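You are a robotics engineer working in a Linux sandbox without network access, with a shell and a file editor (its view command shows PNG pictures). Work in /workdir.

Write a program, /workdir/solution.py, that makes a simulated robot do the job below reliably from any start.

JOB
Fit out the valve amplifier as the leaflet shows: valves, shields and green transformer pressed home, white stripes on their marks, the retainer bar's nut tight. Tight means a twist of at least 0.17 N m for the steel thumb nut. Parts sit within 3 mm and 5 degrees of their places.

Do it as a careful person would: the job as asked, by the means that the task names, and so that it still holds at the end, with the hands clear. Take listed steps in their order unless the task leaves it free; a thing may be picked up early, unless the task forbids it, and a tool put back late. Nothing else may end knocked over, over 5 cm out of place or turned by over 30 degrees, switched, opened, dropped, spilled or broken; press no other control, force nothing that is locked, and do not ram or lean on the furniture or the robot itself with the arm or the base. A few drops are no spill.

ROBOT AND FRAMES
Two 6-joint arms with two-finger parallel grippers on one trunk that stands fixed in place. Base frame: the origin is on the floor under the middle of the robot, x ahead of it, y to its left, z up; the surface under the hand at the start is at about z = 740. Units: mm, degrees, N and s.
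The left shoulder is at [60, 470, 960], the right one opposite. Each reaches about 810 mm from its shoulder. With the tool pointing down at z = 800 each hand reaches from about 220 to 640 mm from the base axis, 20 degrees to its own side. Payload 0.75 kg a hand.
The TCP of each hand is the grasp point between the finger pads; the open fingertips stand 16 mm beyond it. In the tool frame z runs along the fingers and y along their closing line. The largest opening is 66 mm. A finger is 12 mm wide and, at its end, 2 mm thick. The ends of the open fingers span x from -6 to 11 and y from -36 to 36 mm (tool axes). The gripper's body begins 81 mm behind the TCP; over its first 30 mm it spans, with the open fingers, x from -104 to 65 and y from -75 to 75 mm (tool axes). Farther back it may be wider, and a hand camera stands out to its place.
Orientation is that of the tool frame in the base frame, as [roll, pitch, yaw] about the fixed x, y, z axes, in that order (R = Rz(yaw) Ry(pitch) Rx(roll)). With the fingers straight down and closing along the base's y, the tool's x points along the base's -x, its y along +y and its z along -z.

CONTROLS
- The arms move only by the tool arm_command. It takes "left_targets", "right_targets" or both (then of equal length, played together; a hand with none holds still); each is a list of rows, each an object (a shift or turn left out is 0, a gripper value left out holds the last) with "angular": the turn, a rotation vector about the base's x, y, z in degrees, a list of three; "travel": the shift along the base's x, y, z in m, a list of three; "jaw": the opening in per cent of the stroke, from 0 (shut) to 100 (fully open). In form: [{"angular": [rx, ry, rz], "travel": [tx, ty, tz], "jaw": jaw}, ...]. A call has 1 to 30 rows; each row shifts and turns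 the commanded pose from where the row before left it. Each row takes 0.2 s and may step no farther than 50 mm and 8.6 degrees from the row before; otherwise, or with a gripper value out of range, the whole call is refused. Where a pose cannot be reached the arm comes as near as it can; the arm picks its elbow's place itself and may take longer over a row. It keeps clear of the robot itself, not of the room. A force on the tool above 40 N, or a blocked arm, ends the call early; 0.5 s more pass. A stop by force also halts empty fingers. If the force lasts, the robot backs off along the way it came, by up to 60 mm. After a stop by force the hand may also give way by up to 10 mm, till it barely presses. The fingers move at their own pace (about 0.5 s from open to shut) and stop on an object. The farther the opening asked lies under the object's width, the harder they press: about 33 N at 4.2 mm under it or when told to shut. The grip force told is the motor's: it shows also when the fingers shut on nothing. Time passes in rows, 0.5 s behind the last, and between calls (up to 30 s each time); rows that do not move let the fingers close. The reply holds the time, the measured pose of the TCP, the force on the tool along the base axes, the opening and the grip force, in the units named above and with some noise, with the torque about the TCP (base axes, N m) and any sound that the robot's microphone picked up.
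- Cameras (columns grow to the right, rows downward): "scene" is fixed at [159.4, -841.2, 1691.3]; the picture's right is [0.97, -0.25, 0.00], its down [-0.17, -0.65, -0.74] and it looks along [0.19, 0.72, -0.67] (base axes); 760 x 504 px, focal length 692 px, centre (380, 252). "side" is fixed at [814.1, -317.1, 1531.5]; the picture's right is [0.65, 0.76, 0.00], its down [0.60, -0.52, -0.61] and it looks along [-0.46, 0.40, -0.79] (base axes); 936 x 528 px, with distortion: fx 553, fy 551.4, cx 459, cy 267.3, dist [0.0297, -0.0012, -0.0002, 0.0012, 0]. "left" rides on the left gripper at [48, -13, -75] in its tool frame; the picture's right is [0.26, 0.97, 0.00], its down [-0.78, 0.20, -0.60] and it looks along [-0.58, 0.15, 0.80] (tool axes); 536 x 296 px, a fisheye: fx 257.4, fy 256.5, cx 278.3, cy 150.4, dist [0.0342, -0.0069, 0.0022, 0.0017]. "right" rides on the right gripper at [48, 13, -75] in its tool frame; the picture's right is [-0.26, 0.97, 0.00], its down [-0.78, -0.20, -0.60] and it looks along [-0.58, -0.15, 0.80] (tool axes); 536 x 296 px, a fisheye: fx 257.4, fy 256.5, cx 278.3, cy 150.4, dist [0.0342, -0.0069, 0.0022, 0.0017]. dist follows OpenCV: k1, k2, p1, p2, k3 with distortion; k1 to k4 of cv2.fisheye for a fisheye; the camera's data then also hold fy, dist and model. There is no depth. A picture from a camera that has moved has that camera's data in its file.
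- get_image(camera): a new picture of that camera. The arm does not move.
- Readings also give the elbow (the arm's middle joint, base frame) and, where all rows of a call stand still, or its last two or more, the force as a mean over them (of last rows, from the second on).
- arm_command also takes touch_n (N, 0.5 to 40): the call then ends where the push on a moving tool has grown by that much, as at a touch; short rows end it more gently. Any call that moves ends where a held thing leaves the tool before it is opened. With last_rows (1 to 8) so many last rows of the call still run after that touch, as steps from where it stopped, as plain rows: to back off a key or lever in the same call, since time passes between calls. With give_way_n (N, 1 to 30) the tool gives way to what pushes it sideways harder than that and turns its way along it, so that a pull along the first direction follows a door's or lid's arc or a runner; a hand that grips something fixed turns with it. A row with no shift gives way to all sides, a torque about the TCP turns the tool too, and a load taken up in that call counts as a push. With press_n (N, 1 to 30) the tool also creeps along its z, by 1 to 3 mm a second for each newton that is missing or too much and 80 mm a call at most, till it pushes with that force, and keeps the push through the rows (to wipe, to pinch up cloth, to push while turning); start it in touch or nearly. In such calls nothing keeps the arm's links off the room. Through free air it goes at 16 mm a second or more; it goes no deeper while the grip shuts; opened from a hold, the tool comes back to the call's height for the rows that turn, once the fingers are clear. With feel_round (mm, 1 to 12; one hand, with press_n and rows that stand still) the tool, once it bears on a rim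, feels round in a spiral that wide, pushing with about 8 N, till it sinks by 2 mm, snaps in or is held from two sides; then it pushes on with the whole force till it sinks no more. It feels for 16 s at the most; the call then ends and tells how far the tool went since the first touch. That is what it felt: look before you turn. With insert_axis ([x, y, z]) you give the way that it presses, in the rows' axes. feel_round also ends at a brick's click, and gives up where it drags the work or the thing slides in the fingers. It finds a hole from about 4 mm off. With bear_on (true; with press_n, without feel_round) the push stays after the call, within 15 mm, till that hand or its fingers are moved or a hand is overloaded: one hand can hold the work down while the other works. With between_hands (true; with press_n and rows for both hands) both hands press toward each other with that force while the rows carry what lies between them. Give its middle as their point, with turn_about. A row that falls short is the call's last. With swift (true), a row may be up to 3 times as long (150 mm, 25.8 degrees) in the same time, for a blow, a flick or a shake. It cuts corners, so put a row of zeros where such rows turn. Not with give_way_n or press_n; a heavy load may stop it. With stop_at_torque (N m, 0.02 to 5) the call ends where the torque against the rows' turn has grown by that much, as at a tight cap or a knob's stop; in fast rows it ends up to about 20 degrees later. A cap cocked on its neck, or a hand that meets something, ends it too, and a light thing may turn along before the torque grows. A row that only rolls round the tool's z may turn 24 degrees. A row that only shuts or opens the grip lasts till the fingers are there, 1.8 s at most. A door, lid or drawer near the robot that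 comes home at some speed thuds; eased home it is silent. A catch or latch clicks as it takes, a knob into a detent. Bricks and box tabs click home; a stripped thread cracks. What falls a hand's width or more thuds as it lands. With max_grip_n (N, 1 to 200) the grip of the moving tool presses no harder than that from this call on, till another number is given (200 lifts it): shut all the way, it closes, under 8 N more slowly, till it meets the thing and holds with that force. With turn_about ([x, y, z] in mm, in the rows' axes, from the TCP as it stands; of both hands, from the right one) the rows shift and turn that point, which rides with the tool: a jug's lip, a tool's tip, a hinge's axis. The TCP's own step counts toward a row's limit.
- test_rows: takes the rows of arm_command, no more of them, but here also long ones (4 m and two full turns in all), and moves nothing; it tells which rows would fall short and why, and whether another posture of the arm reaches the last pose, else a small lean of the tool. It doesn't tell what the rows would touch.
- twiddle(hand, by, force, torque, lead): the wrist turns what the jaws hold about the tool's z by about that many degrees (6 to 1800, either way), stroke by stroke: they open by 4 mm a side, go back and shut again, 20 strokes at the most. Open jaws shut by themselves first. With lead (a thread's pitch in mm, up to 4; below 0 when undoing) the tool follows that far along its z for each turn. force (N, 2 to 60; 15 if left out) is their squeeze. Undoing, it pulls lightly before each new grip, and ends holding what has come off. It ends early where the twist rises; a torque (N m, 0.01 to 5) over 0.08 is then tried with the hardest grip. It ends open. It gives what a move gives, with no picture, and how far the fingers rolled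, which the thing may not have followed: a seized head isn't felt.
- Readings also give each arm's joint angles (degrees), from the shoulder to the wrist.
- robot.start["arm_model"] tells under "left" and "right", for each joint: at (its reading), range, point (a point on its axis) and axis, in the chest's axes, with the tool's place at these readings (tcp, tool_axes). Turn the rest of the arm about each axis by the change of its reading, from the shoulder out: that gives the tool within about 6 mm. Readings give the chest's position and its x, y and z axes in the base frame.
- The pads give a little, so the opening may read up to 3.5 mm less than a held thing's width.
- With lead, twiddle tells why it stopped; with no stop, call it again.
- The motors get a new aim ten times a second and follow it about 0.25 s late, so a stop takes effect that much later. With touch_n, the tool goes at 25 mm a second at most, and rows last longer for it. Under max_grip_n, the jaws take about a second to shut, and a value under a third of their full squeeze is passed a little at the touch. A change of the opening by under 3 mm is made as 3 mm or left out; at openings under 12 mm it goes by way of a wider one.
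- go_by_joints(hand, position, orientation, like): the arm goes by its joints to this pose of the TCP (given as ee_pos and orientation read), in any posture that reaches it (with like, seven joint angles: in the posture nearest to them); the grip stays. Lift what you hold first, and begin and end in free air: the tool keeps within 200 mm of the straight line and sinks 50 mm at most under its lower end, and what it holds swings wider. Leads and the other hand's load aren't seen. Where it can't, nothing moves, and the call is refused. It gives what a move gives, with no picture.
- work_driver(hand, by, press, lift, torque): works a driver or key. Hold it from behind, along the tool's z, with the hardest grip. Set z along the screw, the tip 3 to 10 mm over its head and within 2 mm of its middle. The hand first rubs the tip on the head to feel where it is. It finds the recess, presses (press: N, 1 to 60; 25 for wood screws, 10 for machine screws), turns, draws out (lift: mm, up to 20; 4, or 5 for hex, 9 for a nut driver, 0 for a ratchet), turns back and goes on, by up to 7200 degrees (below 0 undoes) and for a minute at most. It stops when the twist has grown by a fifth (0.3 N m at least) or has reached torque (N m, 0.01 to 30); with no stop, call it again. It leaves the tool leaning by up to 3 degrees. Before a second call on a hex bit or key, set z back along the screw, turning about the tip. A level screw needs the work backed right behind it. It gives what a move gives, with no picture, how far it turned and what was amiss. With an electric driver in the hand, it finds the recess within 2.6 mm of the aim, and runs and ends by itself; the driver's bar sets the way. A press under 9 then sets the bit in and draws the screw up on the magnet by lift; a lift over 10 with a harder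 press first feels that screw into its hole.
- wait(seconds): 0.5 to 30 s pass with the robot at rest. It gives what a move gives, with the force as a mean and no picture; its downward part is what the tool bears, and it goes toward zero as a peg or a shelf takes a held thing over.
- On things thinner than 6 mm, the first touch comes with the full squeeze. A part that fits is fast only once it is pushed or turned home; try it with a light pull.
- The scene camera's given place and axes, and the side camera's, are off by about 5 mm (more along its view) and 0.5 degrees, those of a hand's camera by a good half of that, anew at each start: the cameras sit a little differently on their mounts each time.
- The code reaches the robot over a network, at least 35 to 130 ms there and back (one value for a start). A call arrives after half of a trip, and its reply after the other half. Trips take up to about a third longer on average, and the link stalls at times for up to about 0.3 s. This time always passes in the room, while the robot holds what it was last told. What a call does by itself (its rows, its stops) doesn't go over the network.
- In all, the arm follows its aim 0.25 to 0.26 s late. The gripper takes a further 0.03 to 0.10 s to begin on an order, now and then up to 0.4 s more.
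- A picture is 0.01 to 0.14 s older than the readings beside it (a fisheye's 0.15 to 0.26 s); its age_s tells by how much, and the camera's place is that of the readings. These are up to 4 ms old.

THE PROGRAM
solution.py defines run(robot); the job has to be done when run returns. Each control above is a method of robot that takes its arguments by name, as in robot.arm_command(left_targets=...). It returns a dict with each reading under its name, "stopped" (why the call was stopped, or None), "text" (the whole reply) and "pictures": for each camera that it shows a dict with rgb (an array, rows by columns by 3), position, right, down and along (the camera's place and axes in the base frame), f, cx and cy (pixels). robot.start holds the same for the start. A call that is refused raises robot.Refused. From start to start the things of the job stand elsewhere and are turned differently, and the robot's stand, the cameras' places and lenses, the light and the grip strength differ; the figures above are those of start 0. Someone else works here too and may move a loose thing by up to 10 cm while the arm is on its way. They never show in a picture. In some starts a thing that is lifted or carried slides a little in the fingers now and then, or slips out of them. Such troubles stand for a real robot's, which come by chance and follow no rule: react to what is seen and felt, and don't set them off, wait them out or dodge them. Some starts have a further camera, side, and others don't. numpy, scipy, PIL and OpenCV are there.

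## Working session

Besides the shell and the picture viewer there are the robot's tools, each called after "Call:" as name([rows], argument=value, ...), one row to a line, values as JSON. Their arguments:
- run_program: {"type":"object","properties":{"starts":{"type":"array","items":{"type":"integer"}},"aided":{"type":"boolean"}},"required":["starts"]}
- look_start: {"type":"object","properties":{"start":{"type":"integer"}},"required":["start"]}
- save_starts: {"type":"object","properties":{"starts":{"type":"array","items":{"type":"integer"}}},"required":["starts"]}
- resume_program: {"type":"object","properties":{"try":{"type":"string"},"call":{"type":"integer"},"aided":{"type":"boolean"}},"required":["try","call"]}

Start 0 reads:
t: 0.0
left_ee_pos: [326.7, 137.1, 1043.1]
left_orientation: [179.4, -0.5, -180.0]
left_force: [0.3, -0.3, 0.6]
left_torque: [-0.04, 0.02, -0.02]
left_gripper_width: 66.0
left_gripper_force: 0.1
left_joint angles: [51.3, 13.8, 0.0, 75.0, 0.0, 91.9, 51.2]
left_elbow: [140.9, 368.9, 1237.0]
right_ee_pos: [307.3, -176.8, 1070.8]
right_orientation: [-179.5, -0.4, 180.0]
right_force: [0.2, 0.7, -0.4]
right_torque: [0.02, 0.0, 0.01]
right_gripper_width: 66.0
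right_gripper_force: 0.1
right_joint angles: [49.9, 5.2, 0.0, 81.5, 0.0, 94.0, 49.8]
right_elbow: [115.9, -403.9, 1253.1]
chest position: [0.1, -0.0, 960.0]
chest axes: [[1.0, 0.0, 0.0], [0.0, 1.0, 0.0], [0.0, 0.0, 1.0]]
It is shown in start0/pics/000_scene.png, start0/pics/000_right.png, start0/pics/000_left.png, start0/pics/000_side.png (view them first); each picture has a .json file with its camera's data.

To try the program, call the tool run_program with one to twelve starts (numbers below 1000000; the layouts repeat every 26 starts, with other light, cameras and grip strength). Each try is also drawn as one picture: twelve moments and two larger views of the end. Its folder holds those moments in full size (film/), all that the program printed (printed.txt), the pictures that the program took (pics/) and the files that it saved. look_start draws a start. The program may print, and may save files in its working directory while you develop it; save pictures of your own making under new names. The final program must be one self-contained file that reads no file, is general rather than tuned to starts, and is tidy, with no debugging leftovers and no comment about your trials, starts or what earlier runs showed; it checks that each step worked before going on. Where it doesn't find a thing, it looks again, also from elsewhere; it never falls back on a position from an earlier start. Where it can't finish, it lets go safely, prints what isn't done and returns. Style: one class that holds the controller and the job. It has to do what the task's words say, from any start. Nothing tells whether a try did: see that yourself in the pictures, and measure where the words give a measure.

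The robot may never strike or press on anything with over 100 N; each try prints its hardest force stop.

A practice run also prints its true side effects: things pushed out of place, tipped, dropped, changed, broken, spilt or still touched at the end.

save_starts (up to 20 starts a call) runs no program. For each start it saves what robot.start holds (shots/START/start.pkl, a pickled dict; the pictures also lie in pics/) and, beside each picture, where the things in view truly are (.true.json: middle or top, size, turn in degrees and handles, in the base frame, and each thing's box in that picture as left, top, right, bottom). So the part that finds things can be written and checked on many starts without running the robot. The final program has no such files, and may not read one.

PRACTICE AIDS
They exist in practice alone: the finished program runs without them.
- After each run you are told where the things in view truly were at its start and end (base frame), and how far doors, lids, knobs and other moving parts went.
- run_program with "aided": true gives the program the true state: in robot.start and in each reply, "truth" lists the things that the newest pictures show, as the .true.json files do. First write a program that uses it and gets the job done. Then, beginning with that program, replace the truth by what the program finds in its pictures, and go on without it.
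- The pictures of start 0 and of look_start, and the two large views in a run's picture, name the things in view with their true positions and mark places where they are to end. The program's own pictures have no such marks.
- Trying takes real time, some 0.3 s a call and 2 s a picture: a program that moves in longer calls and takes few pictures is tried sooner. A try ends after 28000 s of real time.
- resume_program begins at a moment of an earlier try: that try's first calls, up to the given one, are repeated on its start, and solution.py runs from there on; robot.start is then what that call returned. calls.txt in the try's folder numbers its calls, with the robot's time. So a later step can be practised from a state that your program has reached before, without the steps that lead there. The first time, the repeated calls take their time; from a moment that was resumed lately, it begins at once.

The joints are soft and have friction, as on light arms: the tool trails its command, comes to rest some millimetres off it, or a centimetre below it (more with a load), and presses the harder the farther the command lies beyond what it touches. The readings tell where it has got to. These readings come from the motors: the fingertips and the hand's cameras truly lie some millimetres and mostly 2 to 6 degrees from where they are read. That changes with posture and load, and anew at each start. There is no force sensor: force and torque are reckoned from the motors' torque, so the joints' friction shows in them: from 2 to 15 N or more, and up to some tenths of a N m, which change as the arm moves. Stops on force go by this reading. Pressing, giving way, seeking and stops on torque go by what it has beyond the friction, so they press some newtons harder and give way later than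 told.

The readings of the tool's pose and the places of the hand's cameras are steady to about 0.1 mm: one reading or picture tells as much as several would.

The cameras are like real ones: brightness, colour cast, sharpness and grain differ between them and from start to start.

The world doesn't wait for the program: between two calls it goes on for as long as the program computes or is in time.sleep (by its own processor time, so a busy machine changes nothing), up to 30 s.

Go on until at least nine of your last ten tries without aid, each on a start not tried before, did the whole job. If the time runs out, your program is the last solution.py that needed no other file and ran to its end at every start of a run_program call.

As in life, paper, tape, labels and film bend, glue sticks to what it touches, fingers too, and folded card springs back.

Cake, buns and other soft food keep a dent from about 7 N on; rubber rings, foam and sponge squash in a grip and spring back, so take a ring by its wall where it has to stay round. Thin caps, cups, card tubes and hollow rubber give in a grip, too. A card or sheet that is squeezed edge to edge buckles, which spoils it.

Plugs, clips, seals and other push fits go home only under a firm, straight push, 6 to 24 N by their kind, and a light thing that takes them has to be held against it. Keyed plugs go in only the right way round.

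```bash
cd /workdir; ls -laR . | head -50; cat start0/pics/*.json; nproc; free -g; python3 -c "import cv2, scipy, numpy; print(cv2.__version__, scipy.__version__, numpy.__version__)"; python3 --version
```

```text
.:
total 16
drwxr-xr-x  4 agent agent 4096 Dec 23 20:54 .
drwxr-xr-x 22 root  root  4096 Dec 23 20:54 ..
drwxr-xr-x  2 agent agent 4096 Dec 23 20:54 pics
drwxr-xr-x  3 agent agent 4096 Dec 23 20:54 start0

./pics:
total 8
drwxr-xr-x 2 agent agent 4096 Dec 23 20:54 .
drwxr-xr-x 4 agent agent 4096 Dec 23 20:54 ..

./start0:
total 12
drwxr-xr-x 3 agent agent 4096 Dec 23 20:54 .
drwxr-xr-x 4 agent agent 4096 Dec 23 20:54 ..
drwxr-xr-x 2 agent agent 4096 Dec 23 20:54 pics

./start0/pics:
total 1876
drwxr-xr-x 2 agent agent   4096 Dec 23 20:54 .
drwxr-xr-x 3 agent agent   4096 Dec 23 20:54 ..
-rw-r--r-- 1 agent agent    271 Jan  1  1970 000_left.json
-rw-r--r-- 1 agent agent 265682 Jan  1  1970 000_left.png
-rw-r--r-- 1 agent agent    274 Jan  1  1970 000_right.json
-rw-r--r-- 1 agent agent 279871 Jan  1  1970 000_right.png
-rw-r--r-- 1 agent agent    197 Jan  1  1970 000_scene.json
-rw-r--r-- 1 agent agent 512451 Jan  1  1970 000_scene.png
-rw-r--r-- 1 agent agent    273 Jan  1  1970 000_side.json
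-rw-r--r-- 1 agent agent 830487 Jan  1  1970 000_side.png
{"position": [278.4, 123.9, 1118.5], "right": [-0.2542, 0.9671, 0.0146], "down": [0.7809, 0.1963, 0.593], "along": [0.5705, 0.1622, -0.8051], "f": 257.4, "cx": 278.3, "cy": 150.4, "fy": 256.5, "dist": [0.0342, -0.0069, 0.0022, 0.0017], "model": "fisheye", "age_s": 0.196}{"position": [259.8, -161.6, 1144.7], "right": [0.2571, 0.9664, -0.009], "down": [0.7797, -0.2018, 0.5926], "along": [0.5708, -0.1593, -0.8054], "f": 257.4, "cx": 278.3, "cy": 150.4, "fy": 256.5, "dist": [0.0342, -0.0069, 0.0022, 0.0017], "model": "fisheye", "age_s": 0.208}{"position": [159.4, -841.2, 1691.3], "right": [0.9673, -0.2536, 0.0], "down": [-0.1704, -0.6498, -0.7408], "along": [0.1879, 0.7165, -0.6718], "f": 692.4, "cx": 380.0, "cy": 252.0, "age_s": 0.081}{"position": [814.1, -317.1, 1531.5], "right": [0.6546, 0.756, 0.0], "down": [0.5976, -0.5174, -0.6125], "along": [-0.463, 0.4009, -0.7905], "f": 553.0, "cx": 459.0, "cy": 267.3, "fy": 551.4, "dist": [0.0297, -0.0012, -0.0002, 0.0012, 0], "model": "radial", "age_s": 0.096}2
               total        used        free      shared  buff/cache   available
Mem:               3           0           3           0           0           3
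Swap:              0           0           0
4.12.0 1.16.1 2.3.5
Python 3.13.15
```

View /workdir/start0/pics/000_scene.png

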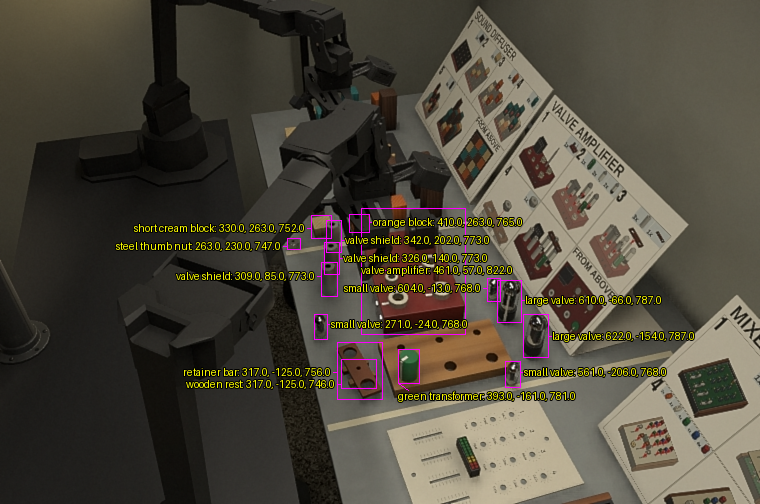

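View /workdir/start0/pics/000_side.png

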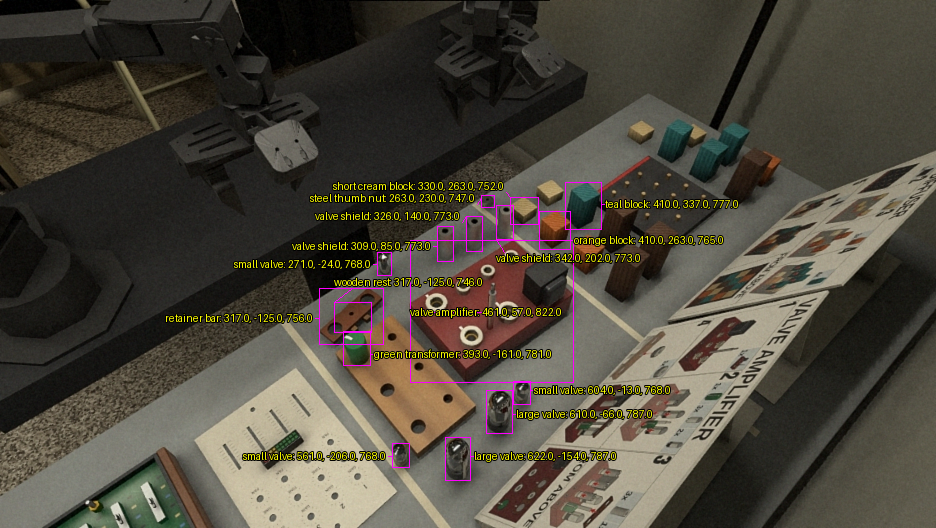

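View /workdir/start0/pics/000_left.png

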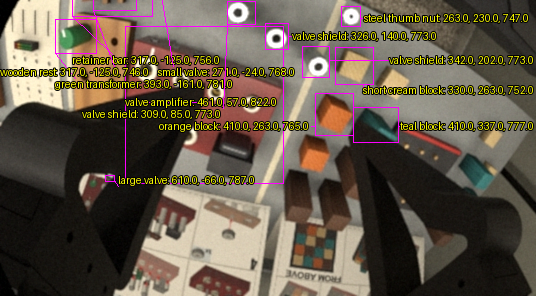

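View /workdir/start0/pics/000_right.png

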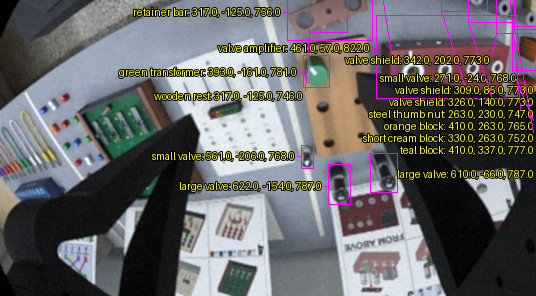

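Call:
save_starts(starts=[0,1,2,3,4,5,6,7,8,9,10,11,12])

```text
shots/0: start.pkl, pics/000_scene.true.json, pics/000_right.true.json, pics/000_left.true.json, pics/000_side.true.json
shots/1: start.pkl, pics/000_scene.true.json, pics/000_right.true.json, pics/000_left.true.json, pics/000_side.true.json
shots/2: start.pkl, pics/000_scene.true.json, pics/000_right.true.json, pics/000_left.true.json, pics/000_side.true.json
shots/3: start.pkl, pics/000_scene.true.json, pics/000_right.true.json, pics/000_left.true.json, pics/000_side.true.json
shots/4: start.pkl, pics/000_scene.true.json, pics/000_right.true.json, pics/000_left.true.json, pics/000_side.true.json
shots/5: start.pkl, pics/000_scene.true.json, pics/000_right.true.json, pics/000_left.true.json, pics/000_side.true.json
shots/6: start.pkl, pics/000_scene.true.json, pics/000_right.true.json, pics/000_left.true.json, pics/000_side.true.json
shots/7: start.pkl, pics/000_scene.true.json, pics/000_right.true.json, pics/000_left.true.json, pics/000_side.true.json
shots/8: start.pkl, pics/000_scene.true.json, pics/000_right.true.json, pics/000_left.true.json, pics/000_side.true.json
shots/9: start.pkl, pics/000_scene.true.json, pics/000_right.true.json, pics/000_left.true.json, pics/000_side.true.json
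shots/10: start.pkl, pics/000_scene.true.json, pics/000_right.true.json, pics/000_left.true.json, pics/000_side.true.json
shots/11: start.pkl, pics/000_scene.true.json, pics/000_right.true.json, pics/000_left.true.json, pics/000_side.true.json
shots/12: start.pkl, pics/000_scene.true.json, pics/000_right.true.json, pics/000_left.true.json, pics/000_side.true.json
```

Call:
look_start(start=1)

```text
t: 0.0
left_ee_pos: [418.5, 243.2, 1004.2]
left_orientation: [179.6, -0.5, 179.9]
left_force: [0.0, -0.1, 0.6]
left_torque: [0.03, -0.05, -0.02]
left_gripper_width: 65.9
left_gripper_force: 0.1
left_joint angles: [32.3, 13.7, 0.0, 82.7, 0.0, 84.3, 32.2]
left_elbow: [169.0, 401.1, 1236.9]
right_ee_pos: [282.4, -66.4, 1060.1]
right_orientation: [-179.2, -0.4, -179.9]
right_force: [0.4, 0.3, 0.2]
right_torque: [0.01, 0.02, -0.02]
right_gripper_width: 65.9
right_gripper_force: 0.0
right_joint angles: [61.2, 21.8, 0.0, 59.8, 0.0, 99.2, 61.0]
right_elbow: [140.9, -324.0, 1216.1]
chest position: [0.0, 0.1, 960.1]
chest axes: [[1.0, 0.0004, 0.0], [-0.0004, 1.0, 0.0], [0.0, 0.0, 1.0]]
pictures: runs/002_start1/pics/000_scene.png, runs/002_start1/pics/000_right.png, runs/002_start1/pics/000_left.png, runs/002_start1/pics/000_side.png
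```

```bash
cd /workdir; ls shots/0 shots/0/pics; cat shots/0/pics/000_side.true.json; echo; python3 -c "
import pickle
s=pickle.load(open('shots/0/start.pkl','rb'))
for k,v in s.items():
    if k=='pictures':
        for c,p in v.items(): print(c,{a:(b if a!='rgb' else b.shape) for a,b in p.items()})
    else: print(k,repr(v))
"
```

```text
shots/0:
pics
start.pkl

shots/0/pics:
000_left.json
000_left.png
000_left.true.json
000_right.json
000_right.png
000_right.true.json
000_scene.json
000_scene.png
000_scene.true.json
000_side.json
000_side.png
000_side.true.json
{"time_s": 0.0, "things": [{"name": "valve amplifier", "centre": [461.0, 57.0, 822.0], "size": [224.0, 150.0, 165.0], "yaw": -93.0, "tilt": 0, "foot_top_z": [740.0, 905.0], "box": [410, 240, 573, 382]}, {"name": "retainer bar", "centre": [317.0, -125.0, 756.0], "size": [112.0, 34.0, 8.0], "yaw": -80.0, "tilt": 0, "foot_top_z": [752.0, 760.0], "box": [319, 288, 383, 344]}, {"name": "large valve", "centre": [610.0, -66.0, 787.0], "size": [33.0, 33.0, 95.0], "yaw": -35.0, "tilt": 0, "foot_top_z": [740.0, 835.0], "box": [486, 390, 512, 433]}, {"name": "large valve", "centre": [622.0, -154.0, 787.0], "size": [33.0, 33.0, 95.0], "yaw": 85.0, "tilt": 0, "foot_top_z": [740.0, 835.0], "box": [445, 437, 470, 480]}, {"name": "small valve", "centre": [604.0, -13.0, 768.0], "size": [21.0, 21.0, 56.0], "yaw": -164.0, "tilt": 0, "foot_top_z": [740.0, 796.0], "box": [513, 381, 530, 404]}, {"name": "small valve", "centre": [271.0, -24.0, 768.0], "size": [21.0, 21.0, 56.0], "yaw": -52.0, "tilt": 0, "foot_top_z": [740.0, 796.0], "box": [377, 252, 391, 275]}, {"name": "small valve", "centre": [561.0, -206.0, 768.0], "size": [21.0, 21.0, 56.0], "yaw": 65.0, "tilt": 0, "foot_top_z": [740.0, 796.0], "box": [392, 443, 409, 467]},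 {"name": "green transformer", "centre": [393.0, -161.0, 781.0], "size": [33.0, 33.0, 61.0], "yaw": -65.0, "tilt": 0, "foot_top_z": [751.0, 812.0], "box": [343, 331, 370, 365]}, {"name": "valve shield", "centre": [309.0, 85.0, 773.0], "size": [28.0, 28.0, 66.0], "yaw": 87.0, "tilt": 0, "foot_top_z": [740.0, 806.0], "box": [437, 226, 453, 261]}, {"name": "valve shield", "centre": [326.0, 140.0, 773.0], "size": [28.0, 28.0, 66.0], "yaw": -177.0, "tilt": 0, "foot_top_z": [740.0, 806.0], "box": [466, 216, 482, 251]}, {"name": "valve shield", "centre": [342.0, 202.0, 773.0], "size": [28.0, 28.0, 66.0], "yaw": 31.0, "tilt": 0, "foot_top_z": [740.0, 806.0], "box": [496, 205, 513, 239]}, {"name": "steel thumb nut", "centre": [263.0, 230.0, 747.0], "size": [24.0, 24.0, 14.0], "yaw": -92.0, "tilt": 0, "foot_top_z": [740.0, 754.0], "box": [481, 195, 494, 207]}, {"name": "orange block", "centre": [410.0, 263.0, 765.0], "size": [38.0, 38.0, 50.0], "yaw": -94.0, "tilt": 0, "foot_top_z": [740.0, 790.0], "box": [539, 211, 570, 249]}, {"name": "short cream block", "centre": [330.0, 263.0, 752.0], "size": [38.0, 38.0, 25.0], "yaw": -90.0, "tilt": 0, "foot_top_z": [740.0, 765.0], "box": [510, 197, 538, 224]}, {"name": "wooden rest", "centre": [317.0, -125.0, 746.0], "size": [48.0, 39.0, 12.0], "yaw": 10.0, "tilt": 0, "foot_top_z": [740.0, 752.0], "box": [334, 302, 371, 332]}, {"name": "teal block", "centre": [410.0, 337.0, 777.0], "size": [38.0, 38.0, 75.0], "yaw": -98.0, "tilt": 0, "foot_top_z": [740.0, 815.0], "box": [565, 182, 601, 229]}]}
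stopped None
text 't: 0.0\nleft_ee_pos: [326.7, 137.1, 1043.1]\nleft_orientation: [179.4, -0.5, -180.0]\nleft_force: [0.3, -0.3, 0.6]\nleft_torque: [-0.04, 0.02, -0.02]\nleft_gripper_width: 66.0\nleft_gripper_force: 0.1\nleft_joint angles: [51.3, 13.8, 0.0, 75.0, 0.0, 91.9, 51.2]\nleft_elbow: [140.9, 368.9, 1237.0]\nright_ee_pos: [307.3, -176.8, 1070.8]\nright_orientation: [-179.5, -0.4, 180.0]\nright_force: [0.2, 0.7, -0.4]\nright_torque: [0.02, 0.0, 0.01]\nright_gripper_width: 66.0\nright_gripper_force: 0.1\nright_joint angles: [49.9, 5.2, 0.0, 81.5, 0.0, 94.0, 49.8]\nright_elbow: [115.9, -403.9, 1253.1]\nchest position: [0.1, -0.0, 960.0]\nchest axes: [[1.0, 0.0, 0.0], [0.0, 1.0, 0.0], [0.0, 0.0, 1.0]]'
t 0.0
left_ee_pos [326.7, 137.1, 1043.1]
left_orientation [179.4, -0.5, -180.0]
left_force [0.3, -0.3, 0.6]
left_torque [-0.04, 0.02, -0.02]
left_gripper_width 66.0
left_gripper_force 0.1
left_joint angles [51.3, 13.8, 0.0, 75.0, 0.0, 91.9, 51.2]
left_elbow [140.9, 368.9, 1237.0]
right_ee_pos [307.3, -176.8, 1070.8]
right_orientation [-179.5, -0.4, 180.0]
right_force [0.2, 0.7, -0.4]
right_torque [0.02, 0.0, 0.01]
right_gripper_width 66.0
right_gripper_force 0.1
right_joint angles [49.9, 5.2, 0.0, 81.5, 0.0, 94.0, 49.8]
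right_elbow [115.9, -403.9, 1253.1]
chest position [0.1, -0.0, 960.0]
chest axes [[1.0, 0.0, 0.0], [0.0, 1.0, 0.0], [0.0, 0.0, 1.0]]
scene {'position': array([ 159.4, -841.2, 1691.3]), 'right': array([ 0.9673, -0.2536,  0.    ]), 'down': array([-0.1704, -0.6498, -0.7408]), 'along': array([ 0.1879,  0.7165, -0.6718]), 'f': 692.4, 'cx': 380.0, 'cy': 252.0, 'age_s': 0.081, 'rgb': (504, 760, 3)}
right {'position': array([ 259.8, -161.6, 1144.7]), 'right': array([ 0.2571,  0.9664, -0.009 ]), 'down': array([ 0.7797, -0.2018,  0.5926]), 'along': array([ 0.5708, -0.1593, -0.8054]), 'f': 257.4, 'cx': 278.3, 'cy': 150.4, 'fy': 256.5, 'dist': array([ 0.0342, -0.0069,  0.0022,  0.0017]), 'model': 'fisheye', 'age_s': 0.208, 'rgb': (296, 536, 3)}
left {'position': array([ 278.4,  123.9, 1118.5]), 'right': array([-0.2542,  0.9671,  0.0146]), 'down': array([0.7809, 0.1963, 0.593 ]), 'along': array([ 0.5705,  0.1622, -0.8051]), 'f': 257.4, 'cx': 278.3, 'cy': 150.4, 'fy': 256.5, 'dist': array([ 0.0342, -0.0069,  0.0022,  0.0017]), 'model': 'fisheye', 'age_s': 0.196, 'rgb': (296, 536, 3)}
side {'position': array([ 814.1, -317.1, 1531.5]), 'right': array([0.6546, 0.756 , 0.    ]), 'down': array([ 0.5976, -0.5174, -0.6125]), 'along': array([-0.463 ,  0.4009, -0.7905]), 'f': 553.0, 'cx': 459.0, 'cy': 267.3, 'fy': 551.4, 'dist': array([ 0.0297, -0.0012, -0.0002,  0.0012,  0.    ]), 'model': 'radial', 'age_s': 0.096, 'rgb': (528, 936, 3)}
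arm_model {'left': {'at': [51.3, 13.82, 0.0, 75.04, 0.01, 91.95, 51.22], 'range': [[-175.0, 175.0], [-104.0, 70.0], [0.0, 0.0], [2.0, 178.0], [-175.0, 175.0], [-105.0, 126.0], [-175.0, 175.0]], 'point': [[60.0, 470.0, -48.0], [60.0, 470.0, 0.0], [60.0, 470.0, 0.0], [141.0, 368.9, 277.1], [266.0, 212.9, 281.1], [328.5, 134.9, 283.0], [327.6, 136.0, 178.3]], 'axis': [[0.0, 0.0, -1.0], [0.7804, 0.6253, 0.0], [0.0, 0.0, 0.0], [0.7804, 0.6253, 0.0], [-0.6252, 0.7802, -0.0199], [0.7804, 0.6253, -0.0002], [0.009, -0.0109, 0.9999]], 'slides': [False, False, False, False, False, False, False], 'tcp': [326.8, 137.0, 83.3], 'tool_axes': [[-1.0, 0.0005, 0.0082], [0.0006, 0.9999, 0.0109], [-0.0082, 0.0109, -0.9999]]}, 'right': {'at': [49.87, 5.18, 0.0, 81.54, 0.02, 93.99, 49.81], 'range': [[-175.0, 175.0], [-104.0, 70.0], [0.0, 0.0], [2.0, 178.0], [-175.0, 175.0], [-105.0, 126.0], [-175.0, 175.0]], 'point': [[60.0, -470.0, -48.1], [60.0, -470.0, 0.0], [60.0, -470.0, 0.0], [115.7, -404.0, 293.4], [244.4, -251.3, 304.8], [308.7, -175.0, 310.6], [307.8, -175.9, 205.8]], 'axis': [[0.0, 0.0, 1.0], [-0.7646, 0.6445, 0.0], [0.0, 0.0, 0.0], [-0.7646, 0.6445, 0.0], [0.6434, 0.7634, 0.0572], [-0.7646, 0.6445, 0.0004], [-0.0083, -0.0092, -0.9999]], 'slides': [False, False, False, False, False, False, False], 'tcp': [307.1, -176.8, 110.8], 'tool_axes': [[-1.0, -0.0003, 0.0075], [-0.0003, 1.0, -0.0092], [-0.0075, -0.0092, -0.9999]]}}
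```

Call:
save_starts(starts=[13,14,15,16,17,18,19,20,21,22,23,24,25])

```text
shots/13: start.pkl, pics/000_scene.true.json, pics/000_right.true.json, pics/000_left.true.json, pics/000_side.true.json
shots/14: start.pkl, pics/000_scene.true.json, pics/000_right.true.json, pics/000_left.true.json, pics/000_side.true.json
shots/15: start.pkl, pics/000_scene.true.json, pics/000_right.true.json, pics/000_left.true.json, pics/000_side.true.json
shots/16: start.pkl, pics/000_scene.true.json, pics/000_right.true.json, pics/000_left.true.json, pics/000_side.true.json
shots/17: start.pkl, pics/000_scene.true.json, pics/000_right.true.json, pics/000_left.true.json, pics/000_side.true.json
shots/18: start.pkl, pics/000_scene.true.json, pics/000_right.true.json, pics/000_left.true.json, pics/000_side.true.json
shots/19: start.pkl, pics/000_scene.true.json, pics/000_right.true.json, pics/000_left.true.json, pics/000_side.true.json
shots/20: start.pkl, pics/000_scene.true.json, pics/000_right.true.json, pics/000_left.true.json, pics/000_side.true.json
shots/21: start.pkl, pics/000_scene.true.json, pics/000_right.true.json, pics/000_left.true.json, pics/000_side.true.json
shots/22: start.pkl, pics/000_scene.true.json, pics/000_right.true.json, pics/000_left.true.json, pics/000_side.true.json
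shots/23: start.pkl, pics/000_scene.true.json, pics/000_right.true.json, pics/000_left.true.json, pics/000_side.true.json
shots/24: start.pkl, pics/000_scene.true.json, pics/000_right.true.json, pics/000_left.true.json, pics/000_side.true.json
shots/25: start.pkl, pics/000_scene.true.json, pics/000_right.true.json, pics/000_left.true.json, pics/000_side.true.json
```

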